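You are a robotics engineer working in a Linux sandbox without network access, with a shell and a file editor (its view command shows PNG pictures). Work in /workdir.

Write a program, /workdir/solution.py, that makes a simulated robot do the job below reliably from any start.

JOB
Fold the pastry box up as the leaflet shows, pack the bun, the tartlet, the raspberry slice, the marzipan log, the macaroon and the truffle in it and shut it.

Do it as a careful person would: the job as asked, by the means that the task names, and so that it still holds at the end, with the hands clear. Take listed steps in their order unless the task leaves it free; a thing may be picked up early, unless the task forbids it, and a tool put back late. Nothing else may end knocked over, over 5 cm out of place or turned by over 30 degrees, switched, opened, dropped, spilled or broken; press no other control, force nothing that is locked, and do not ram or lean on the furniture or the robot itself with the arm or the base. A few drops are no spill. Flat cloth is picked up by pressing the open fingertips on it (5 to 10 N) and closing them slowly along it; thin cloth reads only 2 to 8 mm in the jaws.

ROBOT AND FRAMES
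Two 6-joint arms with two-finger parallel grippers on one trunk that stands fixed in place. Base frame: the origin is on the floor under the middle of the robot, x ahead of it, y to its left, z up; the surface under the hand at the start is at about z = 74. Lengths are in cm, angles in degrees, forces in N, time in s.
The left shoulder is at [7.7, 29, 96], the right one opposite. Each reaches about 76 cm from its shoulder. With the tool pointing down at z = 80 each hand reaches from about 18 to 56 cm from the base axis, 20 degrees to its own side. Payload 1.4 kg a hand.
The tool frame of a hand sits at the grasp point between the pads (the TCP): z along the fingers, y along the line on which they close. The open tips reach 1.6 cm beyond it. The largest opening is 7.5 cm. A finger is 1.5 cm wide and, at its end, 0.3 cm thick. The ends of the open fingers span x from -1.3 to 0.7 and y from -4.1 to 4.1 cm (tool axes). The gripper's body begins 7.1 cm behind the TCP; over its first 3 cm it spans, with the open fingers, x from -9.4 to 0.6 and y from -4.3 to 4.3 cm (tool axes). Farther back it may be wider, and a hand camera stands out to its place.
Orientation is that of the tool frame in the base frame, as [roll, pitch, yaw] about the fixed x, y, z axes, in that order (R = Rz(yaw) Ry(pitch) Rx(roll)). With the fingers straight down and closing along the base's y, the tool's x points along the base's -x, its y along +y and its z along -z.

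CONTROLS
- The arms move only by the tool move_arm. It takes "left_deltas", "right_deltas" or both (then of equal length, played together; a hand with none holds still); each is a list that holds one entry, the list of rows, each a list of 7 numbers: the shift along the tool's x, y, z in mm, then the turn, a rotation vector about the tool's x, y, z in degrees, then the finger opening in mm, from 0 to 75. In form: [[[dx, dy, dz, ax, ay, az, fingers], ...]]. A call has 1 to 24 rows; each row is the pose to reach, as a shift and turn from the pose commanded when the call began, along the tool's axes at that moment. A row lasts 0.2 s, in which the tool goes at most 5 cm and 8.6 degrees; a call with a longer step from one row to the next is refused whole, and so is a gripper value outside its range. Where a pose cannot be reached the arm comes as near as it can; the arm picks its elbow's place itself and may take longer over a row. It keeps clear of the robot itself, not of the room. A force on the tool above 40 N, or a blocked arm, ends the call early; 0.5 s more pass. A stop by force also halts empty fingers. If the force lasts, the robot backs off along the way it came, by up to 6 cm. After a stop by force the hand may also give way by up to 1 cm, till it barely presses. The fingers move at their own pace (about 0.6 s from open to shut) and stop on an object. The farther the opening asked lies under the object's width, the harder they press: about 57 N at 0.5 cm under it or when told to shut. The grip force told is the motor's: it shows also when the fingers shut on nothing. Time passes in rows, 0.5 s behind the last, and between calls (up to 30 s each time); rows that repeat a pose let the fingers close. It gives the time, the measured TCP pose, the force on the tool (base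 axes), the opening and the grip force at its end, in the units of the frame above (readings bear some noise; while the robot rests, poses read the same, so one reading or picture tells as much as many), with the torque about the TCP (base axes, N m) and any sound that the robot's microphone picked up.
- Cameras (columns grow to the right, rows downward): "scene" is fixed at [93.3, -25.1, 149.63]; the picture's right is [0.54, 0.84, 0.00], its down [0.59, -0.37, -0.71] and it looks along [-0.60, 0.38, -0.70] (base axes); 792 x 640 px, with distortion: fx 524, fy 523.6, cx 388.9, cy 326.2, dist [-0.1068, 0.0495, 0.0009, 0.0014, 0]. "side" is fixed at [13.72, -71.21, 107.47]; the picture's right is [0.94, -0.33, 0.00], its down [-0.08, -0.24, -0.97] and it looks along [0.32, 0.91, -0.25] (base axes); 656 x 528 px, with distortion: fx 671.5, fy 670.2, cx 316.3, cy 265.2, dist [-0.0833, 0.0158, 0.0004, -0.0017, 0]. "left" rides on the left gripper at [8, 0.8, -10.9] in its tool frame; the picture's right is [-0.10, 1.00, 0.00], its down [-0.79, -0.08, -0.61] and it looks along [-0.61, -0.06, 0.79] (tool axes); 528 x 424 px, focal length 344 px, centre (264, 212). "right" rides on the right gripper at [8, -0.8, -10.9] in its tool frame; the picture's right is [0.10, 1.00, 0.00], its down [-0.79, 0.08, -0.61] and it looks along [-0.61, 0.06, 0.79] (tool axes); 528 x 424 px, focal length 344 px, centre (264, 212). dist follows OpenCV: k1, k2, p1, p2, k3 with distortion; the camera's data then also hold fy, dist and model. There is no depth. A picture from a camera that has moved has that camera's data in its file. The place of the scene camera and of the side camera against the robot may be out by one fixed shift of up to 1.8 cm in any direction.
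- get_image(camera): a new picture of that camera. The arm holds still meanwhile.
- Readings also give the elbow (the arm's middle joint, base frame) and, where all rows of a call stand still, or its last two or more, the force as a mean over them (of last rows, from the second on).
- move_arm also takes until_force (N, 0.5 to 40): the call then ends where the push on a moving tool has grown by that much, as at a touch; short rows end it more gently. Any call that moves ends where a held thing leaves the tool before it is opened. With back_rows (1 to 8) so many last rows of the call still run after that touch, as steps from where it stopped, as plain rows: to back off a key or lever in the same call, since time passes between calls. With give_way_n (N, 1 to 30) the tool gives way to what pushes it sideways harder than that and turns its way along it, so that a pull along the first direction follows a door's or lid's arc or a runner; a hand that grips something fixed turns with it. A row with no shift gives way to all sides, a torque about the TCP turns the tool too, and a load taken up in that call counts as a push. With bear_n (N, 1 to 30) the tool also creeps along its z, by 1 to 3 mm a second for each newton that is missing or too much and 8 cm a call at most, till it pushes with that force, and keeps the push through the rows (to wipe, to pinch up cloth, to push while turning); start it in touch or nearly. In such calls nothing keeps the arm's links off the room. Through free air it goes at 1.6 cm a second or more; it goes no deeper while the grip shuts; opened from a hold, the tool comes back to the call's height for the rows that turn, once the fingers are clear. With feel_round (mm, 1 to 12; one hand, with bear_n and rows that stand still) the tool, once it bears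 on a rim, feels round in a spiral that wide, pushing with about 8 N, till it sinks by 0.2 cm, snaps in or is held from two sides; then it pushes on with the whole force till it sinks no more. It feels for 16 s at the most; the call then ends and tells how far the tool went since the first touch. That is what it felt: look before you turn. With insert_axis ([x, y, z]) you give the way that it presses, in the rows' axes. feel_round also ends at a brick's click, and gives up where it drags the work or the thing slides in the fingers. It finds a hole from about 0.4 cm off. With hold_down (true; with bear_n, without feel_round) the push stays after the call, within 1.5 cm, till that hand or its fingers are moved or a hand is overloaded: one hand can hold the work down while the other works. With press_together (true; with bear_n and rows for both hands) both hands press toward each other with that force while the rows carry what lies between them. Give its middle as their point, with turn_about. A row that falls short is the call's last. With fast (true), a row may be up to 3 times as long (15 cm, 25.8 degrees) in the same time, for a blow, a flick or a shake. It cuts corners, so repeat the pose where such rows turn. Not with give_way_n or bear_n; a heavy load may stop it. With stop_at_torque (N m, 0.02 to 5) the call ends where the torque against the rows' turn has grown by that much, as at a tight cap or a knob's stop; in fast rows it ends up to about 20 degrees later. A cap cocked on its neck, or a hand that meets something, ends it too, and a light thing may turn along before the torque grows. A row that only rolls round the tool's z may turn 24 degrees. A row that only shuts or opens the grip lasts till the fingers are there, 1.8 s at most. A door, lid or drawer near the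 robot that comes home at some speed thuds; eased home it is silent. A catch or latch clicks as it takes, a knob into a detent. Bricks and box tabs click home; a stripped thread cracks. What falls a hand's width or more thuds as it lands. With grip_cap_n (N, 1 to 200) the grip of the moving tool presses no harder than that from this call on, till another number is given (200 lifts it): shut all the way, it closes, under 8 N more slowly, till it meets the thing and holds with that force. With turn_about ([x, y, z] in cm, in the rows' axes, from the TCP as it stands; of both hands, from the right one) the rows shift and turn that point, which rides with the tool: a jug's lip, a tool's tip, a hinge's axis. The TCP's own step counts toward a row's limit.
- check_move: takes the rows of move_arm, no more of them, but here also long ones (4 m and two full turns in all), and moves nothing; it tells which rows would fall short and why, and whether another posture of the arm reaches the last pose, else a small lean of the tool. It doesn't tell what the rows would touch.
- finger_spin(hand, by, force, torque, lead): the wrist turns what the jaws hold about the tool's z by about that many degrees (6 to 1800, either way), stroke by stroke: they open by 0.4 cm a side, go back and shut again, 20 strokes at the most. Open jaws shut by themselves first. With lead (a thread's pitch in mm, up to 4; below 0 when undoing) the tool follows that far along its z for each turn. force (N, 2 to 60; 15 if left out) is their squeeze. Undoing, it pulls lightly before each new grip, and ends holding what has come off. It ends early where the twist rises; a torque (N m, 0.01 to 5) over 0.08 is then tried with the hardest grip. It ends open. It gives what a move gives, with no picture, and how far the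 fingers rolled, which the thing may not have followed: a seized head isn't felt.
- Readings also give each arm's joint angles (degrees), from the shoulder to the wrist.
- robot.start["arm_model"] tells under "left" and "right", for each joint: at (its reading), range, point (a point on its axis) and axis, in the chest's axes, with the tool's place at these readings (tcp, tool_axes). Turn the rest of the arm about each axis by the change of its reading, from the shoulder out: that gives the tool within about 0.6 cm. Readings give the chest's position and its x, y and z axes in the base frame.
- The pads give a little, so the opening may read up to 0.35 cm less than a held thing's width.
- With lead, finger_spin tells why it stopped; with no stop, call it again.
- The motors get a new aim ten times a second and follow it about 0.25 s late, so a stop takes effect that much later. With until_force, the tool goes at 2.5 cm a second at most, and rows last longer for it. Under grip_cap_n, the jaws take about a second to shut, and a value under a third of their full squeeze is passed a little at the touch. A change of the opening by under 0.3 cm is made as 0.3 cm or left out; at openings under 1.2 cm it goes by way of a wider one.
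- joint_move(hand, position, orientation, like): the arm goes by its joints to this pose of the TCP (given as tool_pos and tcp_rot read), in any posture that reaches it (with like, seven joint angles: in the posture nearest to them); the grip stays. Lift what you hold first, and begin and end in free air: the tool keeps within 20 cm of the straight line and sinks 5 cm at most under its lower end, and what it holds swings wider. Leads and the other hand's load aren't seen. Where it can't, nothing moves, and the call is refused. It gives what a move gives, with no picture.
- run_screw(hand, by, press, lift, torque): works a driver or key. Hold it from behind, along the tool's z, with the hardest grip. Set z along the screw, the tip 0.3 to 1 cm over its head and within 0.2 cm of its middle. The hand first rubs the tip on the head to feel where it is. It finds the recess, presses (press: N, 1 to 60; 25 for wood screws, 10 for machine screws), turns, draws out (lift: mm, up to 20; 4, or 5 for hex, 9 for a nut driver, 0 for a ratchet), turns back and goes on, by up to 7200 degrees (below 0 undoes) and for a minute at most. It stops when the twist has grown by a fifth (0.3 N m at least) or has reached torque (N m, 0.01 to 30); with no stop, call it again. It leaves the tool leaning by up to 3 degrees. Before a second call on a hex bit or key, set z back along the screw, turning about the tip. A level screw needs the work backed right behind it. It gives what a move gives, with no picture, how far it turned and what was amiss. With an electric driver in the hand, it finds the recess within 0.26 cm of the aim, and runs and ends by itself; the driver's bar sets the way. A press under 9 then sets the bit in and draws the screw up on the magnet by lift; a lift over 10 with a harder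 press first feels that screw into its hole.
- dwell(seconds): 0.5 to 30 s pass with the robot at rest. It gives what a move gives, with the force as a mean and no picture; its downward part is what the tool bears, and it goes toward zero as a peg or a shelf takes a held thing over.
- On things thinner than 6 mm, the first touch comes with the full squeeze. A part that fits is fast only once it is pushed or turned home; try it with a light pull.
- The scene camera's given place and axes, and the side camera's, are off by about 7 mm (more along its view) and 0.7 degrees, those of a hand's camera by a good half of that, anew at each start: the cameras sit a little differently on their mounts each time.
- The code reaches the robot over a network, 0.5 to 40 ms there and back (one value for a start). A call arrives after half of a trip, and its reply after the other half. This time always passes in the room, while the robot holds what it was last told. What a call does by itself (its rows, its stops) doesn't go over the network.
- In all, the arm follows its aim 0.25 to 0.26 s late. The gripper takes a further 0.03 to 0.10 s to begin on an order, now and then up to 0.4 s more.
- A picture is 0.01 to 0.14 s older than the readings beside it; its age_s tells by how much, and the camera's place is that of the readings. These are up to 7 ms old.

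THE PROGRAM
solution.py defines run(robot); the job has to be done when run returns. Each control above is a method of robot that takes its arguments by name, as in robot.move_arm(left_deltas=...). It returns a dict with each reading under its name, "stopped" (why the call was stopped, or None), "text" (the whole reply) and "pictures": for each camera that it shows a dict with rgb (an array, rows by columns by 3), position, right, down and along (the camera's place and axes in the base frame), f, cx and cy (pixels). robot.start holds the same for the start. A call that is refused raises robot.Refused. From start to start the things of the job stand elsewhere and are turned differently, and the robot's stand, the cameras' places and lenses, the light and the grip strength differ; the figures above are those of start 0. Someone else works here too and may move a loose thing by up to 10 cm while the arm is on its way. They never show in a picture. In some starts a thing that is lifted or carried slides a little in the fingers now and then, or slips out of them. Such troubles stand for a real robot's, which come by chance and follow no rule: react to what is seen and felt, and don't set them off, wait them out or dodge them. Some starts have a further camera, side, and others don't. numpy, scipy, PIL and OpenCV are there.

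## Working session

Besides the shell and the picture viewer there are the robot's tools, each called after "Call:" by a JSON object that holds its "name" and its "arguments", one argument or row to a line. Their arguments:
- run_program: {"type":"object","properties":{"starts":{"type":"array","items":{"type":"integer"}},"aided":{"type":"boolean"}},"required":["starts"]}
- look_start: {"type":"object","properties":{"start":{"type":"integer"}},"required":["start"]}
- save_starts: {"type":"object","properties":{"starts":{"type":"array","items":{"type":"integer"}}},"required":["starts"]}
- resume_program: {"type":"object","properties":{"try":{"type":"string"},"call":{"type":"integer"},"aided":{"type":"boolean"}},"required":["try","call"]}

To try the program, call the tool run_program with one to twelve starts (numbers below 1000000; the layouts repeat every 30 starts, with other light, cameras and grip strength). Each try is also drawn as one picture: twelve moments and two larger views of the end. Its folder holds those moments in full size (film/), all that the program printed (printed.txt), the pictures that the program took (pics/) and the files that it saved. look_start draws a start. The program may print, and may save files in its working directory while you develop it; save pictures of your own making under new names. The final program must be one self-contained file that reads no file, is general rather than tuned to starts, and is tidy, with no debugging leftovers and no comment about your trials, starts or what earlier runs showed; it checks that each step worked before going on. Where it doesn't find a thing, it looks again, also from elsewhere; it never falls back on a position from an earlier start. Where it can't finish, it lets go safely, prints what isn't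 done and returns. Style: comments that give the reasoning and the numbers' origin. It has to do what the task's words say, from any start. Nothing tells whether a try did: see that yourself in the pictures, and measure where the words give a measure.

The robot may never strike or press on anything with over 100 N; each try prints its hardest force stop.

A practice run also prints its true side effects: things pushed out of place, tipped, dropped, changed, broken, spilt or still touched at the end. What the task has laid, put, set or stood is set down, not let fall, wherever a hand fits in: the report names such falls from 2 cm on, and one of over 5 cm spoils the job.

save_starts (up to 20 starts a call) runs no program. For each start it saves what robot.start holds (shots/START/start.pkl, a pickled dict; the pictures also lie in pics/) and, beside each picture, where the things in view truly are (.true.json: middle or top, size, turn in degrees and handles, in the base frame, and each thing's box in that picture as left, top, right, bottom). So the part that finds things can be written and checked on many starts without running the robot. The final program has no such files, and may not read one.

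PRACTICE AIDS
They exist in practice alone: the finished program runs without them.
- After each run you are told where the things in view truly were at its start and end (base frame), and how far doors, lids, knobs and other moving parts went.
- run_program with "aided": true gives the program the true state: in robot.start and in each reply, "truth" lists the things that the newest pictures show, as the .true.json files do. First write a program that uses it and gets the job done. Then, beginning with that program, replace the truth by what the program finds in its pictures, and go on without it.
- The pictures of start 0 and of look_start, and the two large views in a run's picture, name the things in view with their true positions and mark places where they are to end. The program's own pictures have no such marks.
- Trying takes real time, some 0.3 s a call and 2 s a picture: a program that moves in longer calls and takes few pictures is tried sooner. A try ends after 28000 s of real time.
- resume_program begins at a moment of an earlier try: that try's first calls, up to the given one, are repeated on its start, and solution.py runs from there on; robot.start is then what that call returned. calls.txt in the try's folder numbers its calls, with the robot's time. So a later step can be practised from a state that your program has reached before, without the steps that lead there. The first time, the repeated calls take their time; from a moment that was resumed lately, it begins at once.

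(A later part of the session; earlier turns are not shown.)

Call:
{"name": "run_program", "arguments": {
  "starts": [2012,2014,2018,2019,2026,2027,2028,2030,2032,2033,2036,2039],
  "aided": true
}}

```text
start 2012: the program ran to its end; ended at 389 s after 168 calls; force stops 0; side effects: none; picture: runs/098_start2012/film.png
truly, at the start (base frame, cm): pastry box middle [42.6, 13.8, 74.1], turned -84.0 degrees; bun middle [51.2, -19.1, 75.8], turned -117.0 degrees; pastry box inside top [42.8, 13.8, 74.3], turned -84.0 degrees; tartlet middle [46.8, -27.6, 75.6], turned -117.0 degrees; raspberry slice middle [43.6, -15.2, 75.7], turned -117.0 degrees; marzipan log middle [39.2, -23.7, 75.9], turned -117.0 degrees; macaroon middle [36.0, -11.3, 75.9], turned -117.0 degrees; truffle middle [31.7, -19.8, 75.9], turned -117.0 degrees; pastry board middle [41.4, -19.4, 74.4], turned -117.0 degrees; pastry box inner wall middle [26.7, 12.0, 74.1], turned to 0.0 degrees (shut 90.0, open 0.0); pastry box wall top middle [29.4, 12.3, 74.1], turned to -0.0 degrees (shut 90.0, open 0.0); pastry box front wall middle [32.1, 12.6, 74.1], turned to -0.0 degrees (shut 90.0, open 0.0); pastry box right front ear middle [33.2, 1.1, 74.1], turned to -0.0 degrees (shut 90.0, open 0.0); pastry box left front ear middle [30.6, 24.1, 74.1], turned to -0.0 degrees (shut 90.0, open 0.0); pastry box right side middle [43.9, 2.3, 74.1], turned to 0.0 degrees (shut 90.0, open 0.0); pastry box left side middle [41.3, 25.3, 74.1], turned to 0.0 degrees (shut 90.0, open 0.0)
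truly, at the end (base frame, cm): pastry box middle [39.8, 22.9, 74.1], turned 17.0 degrees; bun middle [51.2, -19.1, 75.8], turned -117.0 degrees; pastry box inside top [39.8, 23.1, 74.3], turned 17.0 degrees; tartlet middle [46.8, -27.6, 75.6], turned -117.0 degrees; raspberry slice middle [43.6, -15.2, 75.7], turned -117.0 degrees; marzipan log middle [39.2, -23.7, 75.9], turned -117.0 degrees; macaroon middle [36.0, -11.3, 75.9], turned -117.0 degrees; truffle middle [31.7, -19.8, 75.9], turned -117.0 degrees; pastry box left front ear middle [33.7, 9.9, 76.5], turned to -1.1 degrees (shut 90.0, open 0.0); pastry box left side middle [30.7, 20.2, 76.5], turned to 81.2 degrees (shut 90.0, open 0.0); pastry box left back ear middle [27.7, 30.3, 76.5], turned to -1.0 degrees (shut 90.0, open 0.0); pastry box front wall middle [42.9, 12.8, 74.2], turned to 0.1 degrees (shut 90.0, open 0.0); pastry box wall top middle [43.6, 10.1, 74.2], turned to -0.1 degrees (shut 90.0, open 0.0); pastry box inner wall middle [44.4, 7.6, 74.2], turned to -0.0 degrees (shut 90.0, open 0.0); pastry box back wall middle [36.8, 33.0, 74.2], turned to 0.0 degrees (shut 90.0, open 0.0); pastry box right front ear middle [52.1, 15.4, 76.5], turned to -1.1 degrees (shut 90.0, open 0.0)
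truly, parts that move: pastry box inner wall turns from 90 (shut) to 0 (open) degrees: 0 at the start, 0 to 0 on the way, -0 at the end; pastry box wall top turns from 90 (shut) to 0 (open) degrees: -0 at the start, -0.1 to -0 on the way, -0.1 at the end; pastry box front wall turns from 90 (shut) to 0 (open) degrees: -0 at the start, -0 to 0.5 on the way, 0.1 at the end; pastry box right front ear turns from 90 (shut) to 0 (open) degrees: -0 at the start, -5.8 to 0.1 on the way, -1.1 at the end; pastry box left front ear turns from 90 (shut) to 0 (open) degrees: -0 at the start, -4.3 to -0 on the way, -1.1 at the end; pastry box right side turns from 90 (shut) to 0 (open) degrees: 0 at the start, 0 to 137.3 on the way, 80.1 at the end; pastry box left side turns from 90 (shut) to 0 (open) degrees: 0 at the start, 0 to 137.5 on the way, 81.2 at the end; pastry box back wall turns from 90 (shut) to 0 (open) degrees: -0 at the start, -0.3 to 0.2 on the way, 0 at the end

start 2014: the program ran to its end; ended at 345 s after 148 calls; force stops 1, the hardest at 40 N; side effects: none; picture: runs/098_start2014/film.png
truly, at the start (base frame, cm): pastry box middle [43.9, 24.2, 74.1], turned -102.0 degrees; bun middle [55.9, 1.2, 75.8], turned -86.0 degrees; pastry box inside top [44.0, 24.2, 74.3], turned -102.0 degrees; tartlet middle [56.5, -8.4, 75.6], turned -86.0 degrees; raspberry slice middle [47.4, 0.7, 75.7], turned -86.0 degrees; marzipan log middle [48.1, -8.9, 75.9], turned -86.0 degrees; macaroon middle [39.0, 0.1, 75.9], turned -86.0 degrees; truffle middle [39.6, -9.5, 75.9], turned -86.0 degrees; pastry box right front ear middle [31.0, 15.1, 74.1], turned to -0.0 degrees (shut 90.0, open 0.0); pastry board middle [47.8, -4.1, 74.4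], turned -86.0 degrees; pastry box wall top middle [30.9, 27.0, 74.1], turned to -0.0 degrees (shut 90.0, open 0.0); pastry box inner wall middle [28.2, 27.5, 74.1], turned to -0.0 degrees (shut 90.0, open 0.0); pastry box front wall middle [33.5, 26.4, 74.1], turned to -0.0 degrees (shut 90.0, open 0.0); pastry box right side middle [41.5, 12.9, 74.1], turned to 0.0 degrees (shut 90.0, open 0.0); pastry box left front ear middle [35.8, 37.7, 74.1], turned to -0.0 degrees (shut 90.0, open 0.0); pastry box right back ear middle [51.8, 10.7, 74.1], turned to 0.0 degrees (shut 90.0, open 0.0)
truly, at the end (base frame, cm): pastry box middle [44.4, 24.2, 74.1], turned -102.0 degrees; bun middle [55.9, 1.2, 75.8], turned -86.0 degrees; pastry box inside top [44.6, 24.1, 74.3], turned -102.0 degrees; tartlet middle [56.5, -8.4, 75.6], turned -86.0 degrees; raspberry slice middle [47.4, 0.6, 75.7], turned -86.0 degrees; marzipan log middle [48.0, -8.9, 75.9], turned -86.0 degrees; macaroon middle [39.0, 0.1, 75.9], turned -86.0 degrees; truffle middle [39.6, -9.5, 75.9], turned -86.0 degrees; pastry box right side middle [42.4, 14.8, 76.5], turned to 81.2 degrees (shut 90.0, open 0.0); pastry box right back ear middle [52.7, 12.6, 76.5], turned to -0.9 degrees (shut 90.0, open 0.0); pastry box back wall middle [54.7, 22.0, 74.2], turned to 0.0 degrees (shut 90.0, open 0.0); pastry box left side middle [46.3, 33.4, 76.5], turned to 82.0 degrees (shut 90.0, open 0.0); pastry box right front ear middle [31.9, 17.0, 76.5], turned to -1.0 degrees (shut 90.0, open 0.0); pastry box left back ear middle [56.7, 31.3, 76.5], turned to -1.0 degrees (shut 90.0, open 0.0); pastry box front wall middle [34.0, 26.3, 74.2], turned to 0.0 degrees (shut 90.0, open 0.0); pastry box wall top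 middle [31.4, 26.9, 74.2], turned to 0.0 degrees (shut 90.0, open 0.0)
truly, parts that move: pastry box right front ear turns from 90 (shut) to 0 (open) degrees: -0 at the start, -5.2 to 0.1 on the way, -1 at the end; pastry box wall top turns from 90 (shut) to 0 (open) degrees: -0 at the start, -0 to -0 on the way, 0 at the end; pastry box inner wall turns from 90 (shut) to 0 (open) degrees: -0 at the start, -0 to -0 on the way, -0 at the end; pastry box front wall turns from 90 (shut) to 0 (open) degrees: -0 at the start, -0 to 0.4 on the way, 0 at the end; pastry box right side turns from 90 (shut) to 0 (open) degrees: 0 at the start, 0 to 138.2 on the way, 81.2 at the end; pastry box left front ear turns from 90 (shut) to 0 (open) degrees: -0 at the start, -6.1 to -0 on the way, -1 at the end; pastry box right back ear turns from 90 (shut) to 0 (open) degrees: 0 at the start, -5.4 to 0 on the way, -0.9 at the end; pastry box left side turns from 90 (shut) to 0 (open) degrees: 0 at the start, 0 to 138.7 on the way, 82 at the end

start 2018: the program ran to its end; ended at 348 s after 152 calls; force stops 1, the hardest at 40 N; side effects: none; picture: runs/098_start2018/film.png
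truly, at the start (base frame, cm): pastry box middle [34.6, 22.0, 74.1], turned -97.0 degrees; bun middle [52.1, -7.3, 75.8], turned -111.0 degrees; pastry box inside top [34.7, 22.0, 74.3], turned -97.0 degrees; tartlet middle [48.7, -16.2, 75.6], turned -111.0 degrees; raspberry slice middle [44.2, -4.2, 75.7], turned -111.0 degrees; marzipan log middle [40.7, -13.2, 75.9], turned -111.0 degrees; macaroon middle [36.2, -1.2, 75.9], turned -111.0 degrees; truffle middle [32.8, -10.1, 75.9], turned -111.0 degrees; pastry box right side middle [33.2, 10.6, 74.1], turned to 0.0 degrees (shut 90.0, open 0.0); pastry box right front ear middle [22.5, 11.9, 74.1], turned to -0.0 degrees (shut 90.0, open 0.0); pastry box front wall middle [24.0, 23.3, 74.1], turned to -0.0 degrees (shut 90.0, open 0.0); pastry box wall top middle [21.3, 23.7, 74.1], turned to -0.0 degrees (shut 90.0, open 0.0); pastry box inner wall middle [18.7, 24.0, 74.1], turned to 0.0 degrees (shut 90.0, open 0.0); pastry box right back ear middle [43.6, 9.3, 74.1], turned to 0.0 degrees (shut 90.0, open 0.0); pastry box back wall middle [45.1, 20.8, 74.1], turned to -0.0 degrees (shut 90.0, open 0.0); pastry box left side middle [35.9, 33.5, 74.1], turned to 0.0 degrees (shut 90.0, open 0.0)
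truly, at the end (base frame, cm): pastry box middle [35.1, 22.0, 74.1], turned -96.0 degrees; bun middle [52.1, -7.3, 75.8], turned -111.0 degrees; pastry box inside top [35.3, 22.0, 74.3], turned -96.0 degrees; tartlet middle [48.7, -16.3, 75.6], turned -111.0 degrees; raspberry slice middle [44.2, -4.2, 75.7], turned -111.0 degrees; marzipan log middle [40.7, -13.2, 75.9], turned -111.0 degrees; macaroon middle [36.2, -1.2, 75.9], turned -111.0 degrees; truffle middle [32.8, -10.2, 75.9], turned -111.0 degrees; pastry box left side middle [36.1, 31.4, 76.5], turned to 81.6 degrees (shut 90.0, open 0.0); pastry box left back ear middle [46.6, 30.3, 76.5], turned to -0.9 degrees (shut 90.0, open 0.0); pastry box back wall middle [45.6, 20.9, 74.2], turned to 0.0 degrees (shut 90.0, open 0.0); pastry box right side middle [34.1, 12.6, 76.5], turned to 81.9 degrees (shut 90.0, open 0.0); pastry box left front ear middle [25.5, 32.6, 76.5], turned to -0.9 degrees (shut 90.0, open 0.0); pastry box right back ear middle [44.6, 11.4, 76.5], turned to -0.9 degrees (shut 90.0, open 0.0); pastry box front wall middle [24.6, 23.1, 74.2], turned to 0.1 degrees (shut 90.0, open 0.0); pastry box wall top middle [21.9, 23.4, 74.2], turned to 0.0 degrees (shut 90.0, open 0.0)
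truly, parts that move: pastry box right side turns from 90 (shut) to 0 (open) degrees: 0 at the start, 0 to 138.6 on the way, 81.9 at the end; pastry box right front ear turns from 90 (shut) to 0 (open) degrees: -0 at the start, -5.9 to 0.4 on the way, -1 at the end; pastry box front wall turns from 90 (shut) to 0 (open) degrees: -0 at the start, -0 to 0.3 on the way, 0.1 at the end; pastry box wall top turns from 90 (shut) to 0 (open) degrees: -0 at the start, -0 to -0 on the way, 0 at the end; pastry box inner wall turns from 90 (shut) to 0 (open) degrees: 0 at the start, 0 to 0 on the way, -0 at the end; pastry box right back ear turns from 90 (shut) to 0 (open) degrees: 0 at the start, -6.1 to 0.3 on the way, -0.9 at the end; pastry box back wall turns from 90 (shut) to 0 (open) degrees: -0 at the start, -0 to 0.1 on the way, 0 at the end; pastry box left side turns from 90 (shut) to 0 (open) degrees: 0 at the start, 0 to 139.3 on the way, 81.6 at the end

start 2019: the program ran to its end; ended at 491 s after 208 calls; force stops 0; side effects: none; picture: runs/098_start2019/film.png
truly, at the start (base frame, cm): pastry box middle [33.6, 20.1, 74.1], turned -109.0 degrees; bun middle [32.1, -15.8, 75.8], turned -20.0 degrees; pastry box inside top [33.8, 20.0, 74.3], turned -109.0 degrees; tartlet middle [41.1, -19.1, 75.6], turned -20.0 degrees; raspberry slice middle [29.2, -23.7, 75.7], turned -20.0 degrees; marzipan log middle [38.2, -27.0, 75.9], turned -20.0 degrees; macaroon middle [26.3, -31.7, 75.9], turned -20.0 degrees; truffle middle [35.3, -35.0, 75.9], turned -20.0 degrees; pastry box right side middle [29.9, 9.1, 74.1], turned to 0.0 degrees (shut 90.0, open 0.0); pastry box right front ear middle [19.7, 12.6, 74.1], turned to -0.0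 degrees (shut 90.0, open 0.0); pastry box right back ear middle [39.9, 5.8, 74.1], turned to 0.0 degrees (shut 90.0, open 0.0); pastry board middle [33.7, -25.4, 74.4], turned -20.0 degrees; pastry box front wall middle [23.6, 23.5, 74.1], turned to -0.0 degrees (shut 90.0, open 0.0); pastry box back wall middle [43.6, 16.7, 74.1], turned to -0.0 degrees (shut 90.0, open 0.0); pastry box wall top middle [21.0, 24.3, 74.1], turned to -0.0 degrees (shut 90.0, open 0.0); pastry box right lid wing middle [50.1, 3.4, 74.1], turned to 0.0 degrees (shut 90.0, open 0.0)
truly, at the end (base frame, cm): pastry box middle [42.3, 22.8, 74.1], turned 24.0 degrees; bun middle [32.1, -15.8, 75.8], turned -20.0 degrees; pastry box inside top [42.3, 23.0, 74.3], turned 24.0 degrees; tartlet middle [41.1, -19.1, 75.6], turned -20.0 degrees; raspberry slice middle [29.2, -23.7, 75.7], turned -20.0 degrees; marzipan log middle [38.2, -27.0, 75.9], turned -20.0 degrees; macaroon middle [26.3, -31.7, 75.9], turned -20.0 degrees; truffle middle [35.3, -35.0, 75.9], turned -20.0 degrees; pastry box left front ear middle [38.0, 9.1, 76.5], turned to -0.6 degrees (shut 90.0, open 0.0); pastry box left side middle [33.6, 18.9, 76.5], turned to 79.4 degrees (shut 90.0, open 0.0); pastry box front wall middle [46.7, 13.2, 74.2], turned to 0.1 degrees (shut 90.0, open 0.0); pastry box wall top middle [47.9, 10.7, 74.2], turned to 0.0 degrees (shut 90.0, open 0.0); pastry box left back ear middle [29.2, 28.4, 76.5], turned to -0.6 degrees (shut 90.0, open 0.0); pastry box inner wall middle [49.0, 8.3, 74.2], turned to -0.0 degrees (shut 90.0, open 0.0); pastry board middle [33.7, -25.4, 74.4], turned -20.0 degrees; pastry box right front ear middle [55.5, 17.0, 76.5], turned to -0.9 degrees (shut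 90.0, open 0.0)
truly, parts that move: pastry box right side turns from 90 (shut) to 0 (open) degrees: 0 at the start, 0 to 139.6 on the way, 82.2 at the end; pastry box right front ear turns from 90 (shut) to 0 (open) degrees: -0 at the start, -10.6 to 0.1 on the way, -0.9 at the end; pastry box right back ear turns from 90 (shut) to 0 (open) degrees: 0 at the start, -10.5 to 0.2 on the way, -0.9 at the end; pastry box front wall turns from 90 (shut) to 0 (open) degrees: -0 at the start, -0 to 1.2 on the way, 0.1 at the end; pastry box back wall turns from 90 (shut) to 0 (open) degrees: -0 at the start, -1.5 to 2.5 on the way, 0 at the end; pastry box wall top turns from 90 (shut) to 0 (open) degrees: -0 at the start, -0.1 to 0.1 on the way, 0 at the end; pastry box right lid wing turns from 90 (shut) to 0 (open) degrees: 0 at the start, 0 to 0.2 on the way, 0.2 at the end; pastry box inner wall turns from 90 (shut) to 0 (open) degrees: -0 at the start, -0 to -0 on the way, -0 at the end

start 2026: the program ran to its end; ended at 464 s after 199 calls; force stops 1, the hardest at 40 N; side effects: none; picture: runs/098_start2026/film.png
truly, at the start (base frame, cm): pastry box middle [35.6, 22.9, 74.1], turned 8.0 degrees; bun middle [30.2, -14.2, 75.8], turned 59.0 degrees; pastry box inside top [35.5, 23.1, 74.3], turned 8.0 degrees; tartlet middle [35.1, -6.0, 75.6], turned 59.0 degrees; raspberry slice middle [37.5, -18.6, 75.7], turned 59.0 degrees; marzipan log middle [42.4, -10.3, 75.9], turned 59.0 degrees; macaroon middle [44.8, -22.9, 75.9], turned 59.0 degrees; truffle middle [49.7, -14.7, 75.9], turned 59.0 degrees; pastry box left front ear middle [25.6, 10.6, 74.1], turned to -0.0 degrees (shut 90.0, open 0.0); pastry box front wall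 middle [37.1, 12.4, 74.1], turned to -0.0 degrees (shut 90.0, open 0.0); pastry box wall top middle [37.4, 9.7, 74.1], turned to -0.0 degrees (shut 90.0, open 0.0); pastry box inner wall middle [37.8, 7.0, 74.1], turned to -0.0 degrees (shut 90.0, open 0.0); pastry box left side middle [24.1, 21.3, 74.1], turned to 0.0 degrees (shut 90.0, open 0.0); pastry box right front ear middle [48.5, 13.9, 74.1], turned to -0.0 degrees (shut 90.0, open 0.0); pastry box right side middle [47.0, 24.5, 74.1], turned to 0.0 degrees (shut 90.0, open 0.0); pastry box left back ear middle [22.7, 31.7, 74.1], turned to 0.0 degrees (shut 90.0, open 0.0)
truly, at the end (base frame, cm): pastry box middle [36.9, 21.7, 74.1], turned 5.0 degrees; bun middle [30.2, -14.2, 75.8], turned 59.0 degrees; pastry box inside top [36.9, 21.9, 74.3], turned 5.0 degrees; tartlet middle [35.1, -6.0, 75.6], turned 59.0 degrees; raspberry slice middle [37.5, -18.6, 75.7], turned 59.0 degrees; marzipan log middle [42.4, -10.3, 75.9], turned 59.0 degrees; macaroon middle [44.8, -22.9, 75.9], turned 59.0 degrees; truffle middle [49.7, -14.7, 75.9], turned 59.0 degrees; pastry box left side middle [27.4, 20.9, 76.5], turned to 80.9 degrees (shut 90.0, open 0.0); pastry box left front ear middle [28.2, 10.2, 76.5], turned to -1.1 degrees (shut 90.0, open 0.0); pastry box front wall middle [37.8, 11.2, 74.2], turned to 0.0 degrees (shut 90.0, open 0.0); pastry box wall top middle [38.0, 8.4, 74.2], turned to -0.0 degrees (shut 90.0, open 0.0); pastry box right side middle [46.4, 22.5, 76.5], turned to 82.9 degrees (shut 90.0, open 0.0); pastry box right front ear middle [47.3, 11.8, 76.5], turned to -1.0 degrees (shut 90.0, open 0.0); pastry box inner wall middle [38.2, 5.7, 74.2], turned to -0.0 degrees (shut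 90.0, open 0.0); pastry box left back ear middle [26.5, 31.4, 76.5], turned to -1.0 degrees (shut 90.0, open 0.0)
truly, parts that move: pastry box left front ear turns from 90 (shut) to 0 (open) degrees: -0 at the start, -4.1 to 0.2 on the way, -1.1 at the end; pastry box front wall turns from 90 (shut) to 0 (open) degrees: -0 at the start, -0 to 0.3 on the way, 0 at the end; pastry box wall top turns from 90 (shut) to 0 (open) degrees: -0 at the start, -0 to -0 on the way, -0 at the end; pastry box inner wall turns from 90 (shut) to 0 (open) degrees: -0 at the start, -0 to -0 on the way, -0 at the end; pastry box left side turns from 90 (shut) to 0 (open) degrees: 0 at the start, 0 to 137.4 on the way, 80.9 at the end; pastry box right front ear turns from 90 (shut) to 0 (open) degrees: -0 at the start, -8.5 to -0 on the way, -1 at the end; pastry box right side turns from 90 (shut) to 0 (open) degrees: 0 at the start, 0 to 140.2 on the way, 82.9 at the end; pastry box left back ear turns from 90 (shut) to 0 (open) degrees: 0 at the start, -4.3 to 0.3 on the way, -1 at the end

start 2027: the program ran to its end; ended at 347 s after 148 calls; force stops 0; side effects: none; picture: runs/098_start2027/film.png
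truly, at the start (base frame, cm): pastry box middle [40.8, 26.6, 74.1], turned -99.0 degrees; bun middle [41.1, -20.9, 75.8], turned 162.0 degrees; pastry box inside top [41.0, 26.6, 74.3], turned -99.0 degrees; tartlet middle [32.0, -17.9, 75.6], turned 162.0 degrees; raspberry slice middle [43.7, -12.8, 75.7], turned 162.0 degrees; marzipan log middle [34.6, -9.8, 75.9], turned 162.0 degrees; macaroon middle [46.4, -4.8, 75.9], turned 162.0 degrees; truffle middle [37.3, -1.7, 75.9], turned 162.0 degrees; pastry box right side middle [39.1, 15.2, 74.1], turned to 0.0 degrees (shut 90.0, open 0.0); pastry box right front ear middle [28.5, 16.8, 74.1], turned to -0.0 degrees (shut 90.0, open 0.0); pastry box front wall middle [30.4, 28.2, 74.1], turned to -0.0 degrees (shut 90.0, open 0.0); pastry box right back ear middle [49.5, 13.7, 74.1], turned to 0.0 degrees (shut 90.0, open 0.0); pastry box wall top middle [27.6, 28.6, 74.1], turned to -0.0 degrees (shut 90.0, open 0.0); pastry box inner wall middle [25.0, 29.0, 74.1], turned to 0.0 degrees (shut 90.0, open 0.0); pastry box back wall middle [51.3, 25.1, 74.1], turned to -0.0 degrees (shut 90.0, open 0.0); pastry box left side middle [42.5, 38.1, 74.1], turned to 0.0 degrees (shut 90.0, open 0.0)
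truly, at the end (base frame, cm): pastry box middle [41.6, 28.3, 74.1], turned -100.0 degrees; bun middle [41.1, -20.9, 75.8], turned 162.0 degrees; pastry box inside top [41.8, 28.2, 74.3], turned -100.0 degrees; tartlet middle [32.0, -17.9, 75.6], turned 162.0 degrees; raspberry slice middle [43.7, -12.8, 75.7], turned 162.0 degrees; marzipan log middle [34.6, -9.8, 75.9], turned 162.0 degrees; macaroon middle [46.4, -4.8, 75.9], turned 162.0 degrees; truffle middle [37.3, -1.7, 75.9], turned 162.0 degrees; pastry box left side middle [43.2, 37.6, 76.5], turned to 81.2 degrees (shut 90.0, open 0.0); pastry box left back ear middle [53.6, 35.9, 76.5], turned to -0.9 degrees (shut 90.0, open 0.0); pastry box left front ear middle [32.6, 39.5, 76.5], turned to -0.9 degrees (shut 90.0, open 0.0); pastry box right side middle [40.0, 18.9, 76.5], turned to 82.0 degrees (shut 90.0, open 0.0); pastry box back wall middle [52.0, 26.5, 74.2], turned to 0.0 degrees (shut 90.0, open 0.0); pastry box front wall middle [31.2, 30.0, 74.2], turned to 0.0 degrees (shut 90.0, open 0.0); pastry box wall top middle [28.5, 30.5, 74.2], turned to 0.0 degrees (shut 90.0, open 0.0); pastry box right back ear middle [50.4, 17.1, 76.5], turned to -1.0 degrees (shut 90.0, open 0.0)
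truly, parts that move: pastry box right side turns from 90 (shut) to 0 (open) degrees: 0 at the start, 0 to 138.9 on the way, 82 at the end; pastry box right front ear turns from 90 (shut) to 0 (open) degrees: -0 at the start, -6.4 to 0.2 on the way, -1 at the end; pastry box front wall turns from 90 (shut) to 0 (open) degrees: -0 at the start, -0 to 0.6 on the way, 0 at the end; pastry box right back ear turns from 90 (shut) to 0 (open) degrees: 0 at the start, -6.5 to 0.1 on the way, -1 at the end; pastry box wall top turns from 90 (shut) to 0 (open) degrees: -0 at the start, -0 to -0 on the way, 0 at the end; pastry box inner wall turns from 90 (shut) to 0 (open) degrees: 0 at the start, 0 to 0 on the way, 0 at the end; pastry box back wall turns from 90 (shut) to 0 (open) degrees: -0 at the start, -0.1 to 0.2 on the way, 0 at the end; pastry box left side turns from 90 (shut) to 0 (open) degrees: 0 at the start, 0 to 139.1 on the way, 81.2 at the end

start 2028: the program ran to its end; ended at 465 s after 193 calls; force stops 0; side effects: none; picture: runs/098_start2028/film.png
truly, at the start (base frame, cm): pastry box middle [37.1, 5.6, 74.1], turned -80.0 degrees; bun middle [23.8, -33.2, 75.8], turned 103.0 degrees; pastry box inside top [37.2, 5.6, 74.3], turned -80.0 degrees; tartlet middle [21.6, -23.9, 75.6], turned 103.0 degrees; raspberry slice middle [32.1, -31.3, 75.7], turned 103.0 degrees; marzipan log middle [29.9, -21.9, 75.9], turned 103.0 degrees; macaroon middle [40.4, -29.3, 75.9], turned 103.0 degrees; truffle middle [38.2, -20.0, 75.9], turned 103.0 degrees; pastry box right front ear middle [28.4, -7.6, 74.1], turned to -0.0 degrees (shut 90.0, open 0.0); pastry box front wall middle [26.6, 3.8, 74.1], turned to -0.0 degrees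 (shut 90.0, open 0.0); pastry box wall top middle [23.9, 3.3, 74.1], turned to -0.0 degrees (shut 90.0, open 0.0); pastry box inner wall middle [21.3, 2.9, 74.1], turned to -0.0 degrees (shut 90.0, open 0.0); pastry board middle [31.0, -26.6, 74.4], turned 103.0 degrees; pastry box right side middle [39.0, -5.8, 74.1], turned to 0.0 degrees (shut 90.0, open 0.0); pastry box left front ear middle [24.5, 15.2, 74.1], turned to -0.0 degrees (shut 90.0, open 0.0); pastry box left side middle [35.1, 17.0, 74.1], turned to 0.0 degrees (shut 90.0, open 0.0)
truly, at the end (base frame, cm): pastry box middle [40.5, 20.3, 74.1], turned 16.0 degrees; bun middle [23.8, -33.2, 75.8], turned 103.0 degrees; pastry box inside top [40.4, 20.5, 74.3], turned 16.0 degrees; tartlet middle [21.6, -23.9, 75.6], turned 103.0 degrees; raspberry slice middle [32.1, -31.3, 75.7], turned 103.0 degrees; marzipan log middle [29.9, -21.9, 75.9], turned 103.0 degrees; macaroon middle [40.4, -29.3, 75.9], turned 103.0 degrees; truffle middle [38.2, -20.0, 75.9], turned 103.0 degrees; pastry box left front ear middle [34.3, 7.3, 76.5], turned to -1.2 degrees (shut 90.0, open 0.0); pastry box left side middle [31.3, 17.6, 76.5], turned to 80.9 degrees (shut 90.0, open 0.0); pastry box left back ear middle [28.3, 27.7, 76.5], turned to -1.2 degrees (shut 90.0, open 0.0); pastry box front wall middle [43.5, 10.1, 74.2], turned to 0.1 degrees (shut 90.0, open 0.0); pastry box wall top middle [44.2, 7.5, 74.2], turned to 1.1 degrees (shut 90.0, open 0.0); pastry box inner wall middle [45.0, 4.9, 74.2], turned to 0.0 degrees (shut 90.0, open 0.0); pastry box back wall middle [37.5, 30.5, 74.2], turned to 0.0 degrees (shut 90.0, open 0.0); pastry box right front ear middle [52.7, 12.7, 76.5], turned to -1.0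 degrees (shut 90.0, open 0.0)
truly, parts that move: pastry box right front ear turns from 90 (shut) to 0 (open) degrees: -0 at the start, -8.1 to 0.6 on the way, -1 at the end; pastry box front wall turns from 90 (shut) to 0 (open) degrees: -0 at the start, -0 to 2.2 on the way, 0.1 at the end; pastry box wall top turns from 90 (shut) to 0 (open) degrees: -0 at the start, -0 to 1.3 on the way, 1.1 at the end; pastry box inner wall turns from 90 (shut) to 0 (open) degrees: -0 at the start, -0 to 0.2 on the way, 0 at the end; pastry box right side turns from 90 (shut) to 0 (open) degrees: 0 at the start, 0 to 138.4 on the way, 81.5 at the end; pastry box left front ear turns from 90 (shut) to 0 (open) degrees: -0 at the start, -2.4 to -0 on the way, -1.2 at the end; pastry box left side turns from 90 (shut) to 0 (open) degrees: 0 at the start, 0 to 136.2 on the way, 80.9 at the end; pastry box left back ear turns from 90 (shut) to 0 (open) degrees: 0 at the start, -2.5 to 0.1 on the way, -1.2 at the end

start 2030: the program ran to its end; ended at 614 s after 280 calls; force stops 2, the hardest at 40 N; side effects: none; picture: runs/098_start2030/film.png
truly, at the start (base frame, cm): pastry box middle [42.0, 15.9, 74.1], turned -92.0 degrees; bun middle [47.0, -9.7, 75.8], turned -35.0 degrees; pastry box inside top [42.2, 15.8, 74.3], turned -92.0 degrees; tartlet middle [54.8, -15.2, 75.6], turned -35.0 degrees; raspberry slice middle [42.1, -16.6, 75.7], turned -35.0 degrees; marzipan log middle [50.0, -22.1, 75.9], turned -35.0 degrees; macaroon middle [37.2, -23.6, 75.9], turned -35.0 degrees; truffle middle [45.1, -29.1, 75.9], turned -35.0 degrees; pastry box right front ear middle [30.9, 4.7, 74.1], turned to -0.0 degrees (shut 90.0, open 0.0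); pastry box wall top middle [28.7, 16.3, 74.1], turned to -0.0 degrees (shut 90.0, open 0.0); pastry box inner wall middle [26.0, 16.4, 74.1], turned to 0.0 degrees (shut 90.0, open 0.0); pastry box front wall middle [31.4, 16.2, 74.1], turned to -0.0 degrees (shut 90.0, open 0.0); pastry box right side middle [41.6, 4.3, 74.1], turned to 0.0 degrees (shut 90.0, open 0.0); pastry board middle [46.0, -19.4, 74.4], turned -35.0 degrees; pastry box left front ear middle [31.7, 27.8, 74.1], turned to -0.0 degrees (shut 90.0, open 0.0); pastry box right back ear middle [52.1, 4.0, 74.1], turned to 0.0 degrees (shut 90.0, open 0.0)
truly, at the end (base frame, cm): pastry box middle [38.2, 12.7, 74.2], turned -91.0 degrees; bun middle [47.0, -9.7, 75.8], turned -35.0 degrees; pastry box inside top [38.4, 12.7, 74.3], turned -91.0 degrees; tartlet middle [54.8, -15.2, 75.6], turned -35.0 degrees; raspberry slice middle [42.1, -16.6, 75.7], turned -35.0 degrees; marzipan log middle [50.0, -22.1, 75.9], turned -35.0 degrees; macaroon middle [37.2, -23.6, 75.9], turned -35.0 degrees; truffle middle [45.1, -29.1, 75.9], turned -35.0 degrees; pastry box left side middle [38.4, 22.2, 76.5], turned to 81.4 degrees (shut 90.0, open 0.0); pastry box left back ear middle [48.9, 22.1, 76.5], turned to -1.0 degrees (shut 90.0, open 0.0); pastry box left front ear middle [27.6, 22.4, 76.5], turned to -1.0 degrees (shut 90.0, open 0.0); pastry box back wall middle [48.8, 12.6, 74.2], turned to -0.0 degrees (shut 90.0, open 0.0); pastry box right side middle [38.1, 3.2, 76.5], turned to 81.7 degrees (shut 90.0, open 0.0); pastry box front wall middle [27.7, 12.8, 74.2], turned to 0.1 degrees (shut 90.0, open 0.0); pastry box right back ear middle [48.7, 3.1, 76.5], turned to -1.0 degrees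 (shut 90.0, open 0.0); pastry box wall top middle [24.9, 12.9, 74.2], turned to -0.1 degrees (shut 90.0, open 0.0)
truly, parts that move: pastry box right front ear turns from 90 (shut) to 0 (open) degrees: -0 at the start, -7.4 to -0 on the way, -1.1 at the end; pastry box wall top turns from 90 (shut) to 0 (open) degrees: -0 at the start, -0.1 to -0 on the way, -0.1 at the end; pastry box inner wall turns from 90 (shut) to 0 (open) degrees: 0 at the start, -0.1 to 0 on the way, -0.1 at the end; pastry box front wall turns from 90 (shut) to 0 (open) degrees: -0 at the start, -0 to 0.5 on the way, 0.1 at the end; pastry box right side turns from 90 (shut) to 0 (open) degrees: 0 at the start, 0 to 138.1 on the way, 81.7 at the end; pastry box left front ear turns from 90 (shut) to 0 (open) degrees: -0 at the start, -5.6 to 0.3 on the way, -1 at the end; pastry box right back ear turns from 90 (shut) to 0 (open) degrees: 0 at the start, -7.4 to 0.1 on the way, -1 at the end; pastry box left side turns from 90 (shut) to 0 (open) degrees: 0 at the start, 0 to 138.4 on the way, 81.4 at the end

start 2032: the program ran to its end; ended at 451 s after 206 calls; force stops 1, the hardest at 40 N; side effects: none; picture: runs/098_start2032/film.png
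truly, at the start (base frame, cm): pastry box middle [40.8, 15.5, 74.1], turned -17.0 degrees; bun middle [51.7, -13.5, 75.8], turned -70.0 degrees; pastry box inside top [40.9, 15.7, 74.3], turned -17.0 degrees; tartlet middle [54.9, -22.6, 75.6], turned -70.0 degrees; raspberry slice middle [43.7, -16.4, 75.7], turned -70.0 degrees; marzipan log middle [46.9, -25.4, 75.9], turned -70.0 degrees; macaroon middle [35.7, -19.3, 75.9], turned -70.0 degrees; truffle middle [38.9, -28.3, 75.9], turned -70.0 degrees; pastry box left front ear middle [26.7, 8.5, 74.1], turned to -0.0 degrees (shut 90.0, open 0.0); pastry box wall top middle [37.0, 2.8, 74.1], turned to -0.0 degrees (shut 90.0, open 0.0); pastry box front wall middle [37.8, 5.4, 74.1], turned to -0.0 degrees (shut 90.0, open 0.0); pastry box inner wall middle [36.3, 0.2, 74.1], turned to -0.0 degrees (shut 90.0, open 0.0); pastry box left side middle [29.8, 18.8, 74.1], turned to 0.0 degrees (shut 90.0, open 0.0); pastry box right front ear middle [48.8, 1.9, 74.1], turned to -0.0 degrees (shut 90.0, open 0.0); pastry box left back ear middle [32.8, 28.9, 74.1], turned to 0.0 degrees (shut 90.0, open 0.0); pastry board middle [45.3, -20.9, 74.4], turned -70.0 degrees
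truly, at the end (base frame, cm): pastry box middle [40.4, 23.7, 74.2], turned -15.0 degrees; bun middle [51.7, -13.5, 75.8], turned -70.0 degrees; pastry box inside top [40.5, 23.9, 74.3], turned -15.0 degrees; tartlet middle [54.9, -22.6, 75.6], turned -70.0 degrees; raspberry slice middle [43.7, -16.4, 75.7], turned -70.0 degrees; marzipan log middle [46.9, -25.4, 75.9], turned -70.0 degrees; macaroon middle [35.7, -19.3, 75.9], turned -70.0 degrees; truffle middle [38.9, -28.3, 75.9], turned -70.0 degrees; pastry box left side middle [31.2, 26.2, 76.5], turned to 80.8 degrees (shut 90.0, open 0.0); pastry box left back ear middle [34.0, 36.4, 76.5], turned to -1.1 degrees (shut 90.0, open 0.0); pastry box left front ear middle [28.4, 15.9, 76.5], turned to -1.1 degrees (shut 90.0, open 0.0); pastry box back wall middle [43.2, 33.9, 74.2], turned to -0.2 degrees (shut 90.0, open 0.0); pastry box left lid wing middle [35.8, 46.7, 74.2], turned to 0.5 degrees (shut 90.0, open 0.0); pastry box front wall middle [37.7, 13.5, 74.2], turned to 0.3 degrees (shut 90.0, open 0.0); pastry box wall top middle [36.9, 10.9, 74.2], turned to -0.0 degrees (shut 90.0, open 0.0); pastry box right side middle [49.7, 21.2, 76.5], turned to 80.5 degrees (shut 90.0, open 0.0)
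truly, parts that move: pastry box left front ear turns from 90 (shut) to 0 (open) degrees: -0 at the start, -3.3 to -0 on the way, -1.1 at the end; pastry box wall top turns from 90 (shut) to 0 (open) degrees: -0 at the start, -0.1 to -0 on the way, -0 at the end; pastry box front wall turns from 90 (shut) to 0 (open) degrees: -0 at the start, -0 to 0.8 on the way, 0.3 at the end; pastry box inner wall turns from 90 (shut) to 0 (open) degrees: -0 at the start, -0 to -0 on the way, -0 at the end; pastry box left side turns from 90 (shut) to 0 (open) degrees: 0 at the start, 0 to 136.9 on the way, 80.8 at the end; pastry box right front ear turns from 90 (shut) to 0 (open) degrees: -0 at the start, -6.7 to 0.2 on the way, -1 at the end; pastry box left back ear turns from 90 (shut) to 0 (open) degrees: 0 at the start, -3.5 to 0.1 on the way, -1.1 at the end; pastry box back wall turns from 90 (shut) to 0 (open) degrees: -0 at the start, -0.2 to 1.4 on the way, -0.2 at the end

start 2033: the program ran to its end; ended at 329 s after 142 calls; force stops 0; side effects: none; picture: runs/098_start2033/film.png
truly, at the start (base frame, cm): pastry box middle [40.3, 18.9, 74.1], turned -96.0 degrees; bun middle [40.7, -2.6, 75.8], turned -78.0 degrees; pastry box inside top [40.4, 18.9, 74.3], turned -96.0 degrees; tartlet middle [42.7, -12.0, 75.6], turned -78.0 degrees; raspberry slice middle [32.4, -4.3, 75.7], turned -78.0 degrees; marzipan log middle [34.4, -13.7, 75.9], turned -78.0 degrees; macaroon middle [24.1, -6.1, 75.9], turned -78.0 degrees; truffle middle [26.1, -15.5, 75.9], turned -78.0 degrees; pastry board middle [33.4, -9.0, 74.4], turned -78.0 degrees; pastry box right front ear middle [28.4, 8.6, 74.1], turned to -0.0 degrees (shut 90.0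, open 0.0); pastry box right side middle [39.1, 7.4, 74.1], turned to 0.0 degrees (shut 90.0, open 0.0); pastry box front wall middle [29.8, 20.0, 74.1], turned to -0.0 degrees (shut 90.0, open 0.0); pastry box wall top middle [27.0, 20.3, 74.1], turned to -0.0 degrees (shut 90.0, open 0.0); pastry box inner wall middle [24.4, 20.6, 74.1], turned to 0.0 degrees (shut 90.0, open 0.0); pastry box right back ear middle [49.5, 6.3, 74.1], turned to 0.0 degrees (shut 90.0, open 0.0); pastry box back wall middle [50.8, 17.8, 74.1], turned to -0.0 degrees (shut 90.0, open 0.0)
truly, at the end (base frame, cm): pastry box middle [31.7, 17.1, 74.1], turned -82.0 degrees; bun middle [40.8, -2.8, 75.8], turned -79.0 degrees; pastry box inside top [31.9, 17.2, 74.3], turned -82.0 degrees; tartlet middle [42.7, -12.2, 75.6], turned -79.0 degrees; raspberry slice middle [32.4, -4.5, 75.7], turned -79.0 degrees; marzipan log middle [34.3, -13.9, 75.9], turned -79.0 degrees; macaroon middle [24.1, -6.2, 75.9], turned -79.0 degrees; truffle middle [26.0, -15.6, 75.9], turned -79.0 degrees; pastry box left side middle [30.4, 26.5, 76.5], turned to 82.4 degrees (shut 90.0, open 0.0); pastry box left back ear middle [40.9, 28.0, 76.5], turned to -0.9 degrees (shut 90.0, open 0.0); pastry box left front ear middle [19.8, 25.1, 76.5], turned to -1.0 degrees (shut 90.0, open 0.0); pastry box back wall middle [42.2, 18.6, 74.2], turned to 0.0 degrees (shut 90.0, open 0.0); pastry box left lid wing middle [51.0, 30.4, 74.2], turned to 0.4 degrees (shut 90.0, open 0.0); pastry box front wall middle [21.2, 15.7, 74.2], turned to 0.0 degrees (shut 90.0, open 0.0); pastry box wall top middle [18.5, 15.3, 74.2], turned to -0.0 degrees (shut 90.0, open 0.0); pastry box lid middle [52.2, 19.9, 74.2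], turned to -0.0 degrees (shut 90.0, open 0.0)
truly, parts that move: pastry box right front ear turns from 90 (shut) to 0 (open) degrees: -0 at the start, -7.6 to 0.1 on the way, -0.9 at the end; pastry box right side turns from 90 (shut) to 0 (open) degrees: 0 at the start, 0 to 139.8 on the way, 82.3 at the end; pastry box front wall turns from 90 (shut) to 0 (open) degrees: -0 at the start, -0 to 0.3 on the way, 0 at the end; pastry box wall top turns from 90 (shut) to 0 (open) degrees: -0 at the start, -0 to -0 on the way, -0 at the end; pastry box inner wall turns from 90 (shut) to 0 (open) degrees: 0 at the start, 0 to 0 on the way, -0 at the end; pastry box right back ear turns from 90 (shut) to 0 (open) degrees: 0 at the start, -7.9 to 0.5 on the way, -1 at the end; pastry box back wall turns from 90 (shut) to 0 (open) degrees: -0 at the start, -0 to 0.5 on the way, 0 at the end; pastry box left front ear turns from 90 (shut) to 0 (open) degrees: -0 at the start, -6.7 to -0 on the way, -1 at the end

start 2036: the program ran to its end; ended at 392 s after 169 calls; force stops 0; side effects: none; picture: runs/098_start2036/film.png
truly, at the start (base frame, cm): pastry box middle [46.3, 25.8, 74.1], turned 11.0 degrees; bun middle [34.9, -7.4, 75.8], turned 61.0 degrees; pastry box inside top [46.3, 25.9, 74.3], turned 11.0 degrees; tartlet middle [39.6, 1.0, 75.6], turned 61.0 degrees; raspberry slice middle [42.4, -11.5, 75.7], turned 61.0 degrees; marzipan log middle [47.0, -3.1, 75.9], turned 61.0 degrees; macaroon middle [49.8, -15.6, 75.9], turned 61.0 degrees; truffle middle [54.5, -7.2, 75.9], turned 61.0 degrees; pastry box left front ear middle [37.0, 13.0, 74.1], turned to -0.0 degrees (shut 90.0, open 0.0); pastry box left side middle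 [34.9, 23.6, 74.1], turned to 0.0 degrees (shut 90.0, open 0.0); pastry box front wall middle [48.3, 15.4, 74.1], turned to -0.0 degrees (shut 90.0, open 0.0); pastry box wall top middle [48.9, 12.7, 74.1], turned to -0.0 degrees (shut 90.0, open 0.0); pastry box inner wall middle [49.4, 10.1, 74.1], turned to -0.0 degrees (shut 90.0, open 0.0); pastry box left back ear middle [32.9, 33.9, 74.1], turned to 0.0 degrees (shut 90.0, open 0.0); pastry board middle [44.7, -7.3, 74.4], turned 61.0 degrees; pastry box back wall middle [44.3, 36.2, 74.1], turned to -0.0 degrees (shut 90.0, open 0.0)
truly, at the end (base frame, cm): pastry box middle [39.7, 29.2, 74.2], turned 19.0 degrees; bun middle [34.9, -7.4, 75.8], turned 61.0 degrees; pastry box inside top [39.7, 29.3, 74.3], turned 19.0 degrees; tartlet middle [39.6, 1.0, 75.6], turned 61.0 degrees; raspberry slice middle [42.4, -11.5, 75.7], turned 61.0 degrees; marzipan log middle [47.0, -3.1, 75.9], turned 61.0 degrees; macaroon middle [49.8, -15.6, 75.9], turned 61.0 degrees; truffle middle [54.5, -7.2, 75.9], turned 61.0 degrees; pastry box left front ear middle [34.1, 15.9, 76.5], turned to -1.2 degrees (shut 90.0, open 0.0); pastry box left side middle [30.7, 26.1, 76.5], turned to 81.0 degrees (shut 90.0, open 0.0); pastry box left back ear middle [27.3, 36.1, 76.5], turned to -1.2 degrees (shut 90.0, open 0.0); pastry box front wall middle [43.1, 19.1, 74.2], turned to 0.1 degrees (shut 90.0, open 0.0); pastry box wall top middle [44.0, 16.5, 74.2], turned to -0.0 degrees (shut 90.0, open 0.0); pastry box inner wall middle [44.8, 14.0, 74.2], turned to -0.0 degrees (shut 90.0, open 0.0); pastry box back wall middle [36.4, 39.2, 74.2], turned to -0.0 degrees (shut 90.0, open 0.0); pastry box right front ear middle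 [52.2, 22.0, 76.5], turned to -0.9 degrees (shut 90.0, open 0.0)
truly, parts that move: pastry box left front ear turns from 90 (shut) to 0 (open) degrees: -0 at the start, -3 to -0 on the way, -1.2 at the end; pastry box left side turns from 90 (shut) to 0 (open) degrees: 0 at the start, 0 to 136.6 on the way, 81 at the end; pastry box front wall turns from 90 (shut) to 0 (open) degrees: -0 at the start, -0 to 0.7 on the way, 0.1 at the end; pastry box wall top turns from 90 (shut) to 0 (open) degrees: -0 at the start, -0 to -0 on the way, -0 at the end; pastry box inner wall turns from 90 (shut) to 0 (open) degrees: -0 at the start, -0 to -0 on the way, -0 at the end; pastry box left back ear turns from 90 (shut) to 0 (open) degrees: 0 at the start, -3.1 to 0.1 on the way, -1.2 at the end; pastry box back wall turns from 90 (shut) to 0 (open) degrees: -0 at the start, -0.7 to 0.2 on the way, -0 at the end; pastry box right side turns from 90 (shut) to 0 (open) degrees: 0 at the start, 0 to 139.7 on the way, 82 at the end

start 2039: the program ran to its end; ended at 445 s after 190 calls; force stops 0; side effects: none; picture: runs/098_start2039/film.png
truly, at the start (base frame, cm): pastry box middle [41.9, 23.5, 74.1], turned -96.0 degrees; bun middle [27.6, -2.3, 75.8], turned -7.0 degrees; pastry box inside top [42.1, 23.5, 74.3], turned -96.0 degrees; tartlet middle [37.1, -3.5, 75.6], turned -7.0 degrees; raspberry slice middle [26.5, -10.7, 75.7], turned -7.0 degrees; marzipan log middle [36.1, -11.9, 75.9], turned -7.0 degrees; macaroon middle [25.5, -19.1, 75.9], turned -7.0 degrees; truffle middle [35.0, -20.3, 75.9], turned -7.0 degrees; pastry board middle [31.3, -11.3, 74.4], turned -7.0 degrees; pastry box right front ear middle [30.0,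 13.2, 74.1], turned to -0.0 degrees (shut 90.0, open 0.0); pastry box right side middle [40.7, 12.0, 74.1], turned to 0.0 degrees (shut 90.0, open 0.0); pastry box wall top middle [28.7, 24.9, 74.1], turned to -0.0 degrees (shut 90.0, open 0.0); pastry box inner wall middle [26.0, 25.2, 74.1], turned to 0.0 degrees (shut 90.0, open 0.0); pastry box front wall middle [31.4, 24.6, 74.1], turned to -0.0 degrees (shut 90.0, open 0.0); pastry box right back ear middle [51.1, 10.9, 74.1], turned to 0.0 degrees (shut 90.0, open 0.0); pastry box left front ear middle [32.5, 36.2, 74.1], turned to -0.0 degrees (shut 90.0, open 0.0)
truly, at the end (base frame, cm): pastry box middle [40.5, 23.0, 74.2], turned -13.0 degrees; bun middle [27.6, -2.3, 75.8], turned -7.0 degrees; pastry box inside top [40.5, 23.2, 74.3], turned -13.0 degrees; tartlet middle [37.1, -3.5, 75.6], turned -7.0 degrees; raspberry slice middle [26.5, -10.7, 75.7], turned -7.0 degrees; marzipan log middle [36.1, -11.9, 75.9], turned -7.0 degrees; macaroon middle [25.5, -19.1, 75.9], turned -7.0 degrees; truffle middle [35.0, -20.3, 75.9], turned -7.0 degrees; pastry box left back ear middle [33.6, 35.5, 76.5], turned to -1.1 degrees (shut 90.0, open 0.0); pastry box left side middle [31.2, 25.2, 76.5], turned to 81.1 degrees (shut 90.0, open 0.0); pastry box left lid wing middle [35.0, 45.8, 74.2], turned to 0.3 degrees (shut 90.0, open 0.0); pastry box left front ear middle [28.7, 14.8, 76.5], turned to -1.1 degrees (shut 90.0, open 0.0); pastry box back wall middle [42.9, 33.3, 74.2], turned to -0.2 degrees (shut 90.0, open 0.0); pastry box lid middle [45.2, 43.1, 74.1], turned to 0.1 degrees (shut 90.0, open 0.0); pastry box front wall middle [38.0, 12.7, 74.2], turned to 0.2 degrees (shut 90.0, open 0.0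); pastry box right back ear middle [52.2, 31.0, 76.5], turned to -0.9 degrees (shut 90.0, open 0.0)
truly, parts that move: pastry box right front ear turns from 90 (shut) to 0 (open) degrees: -0 at the start, -7.1 to 0.2 on the way, -0.9 at the end; pastry box right side turns from 90 (shut) to 0 (open) degrees: 0 at the start, 0 to 139.5 on the way, 79.9 at the end; pastry box wall top turns from 90 (shut) to 0 (open) degrees: -0 at the start, -0.1 to -0 on the way, 0 at the end; pastry box inner wall turns from 90 (shut) to 0 (open) degrees: 0 at the start, -0.1 to 0 on the way, -0 at the end; pastry box front wall turns from 90 (shut) to 0 (open) degrees: -0 at the start, -0 to 0.7 on the way, 0.2 at the end; pastry box right back ear turns from 90 (shut) to 0 (open) degrees: 0 at the start, -7.3 to 0.4 on the way, -0.9 at the end; pastry box left front ear turns from 90 (shut) to 0 (open) degrees: -0 at the start, -3.9 to 0.1 on the way, -1.1 at the end; pastry box back wall turns from 90 (shut) to 0 (open) degrees: -0 at the start, -0.2 to 0.4 on the way, -0.2 at the end
```

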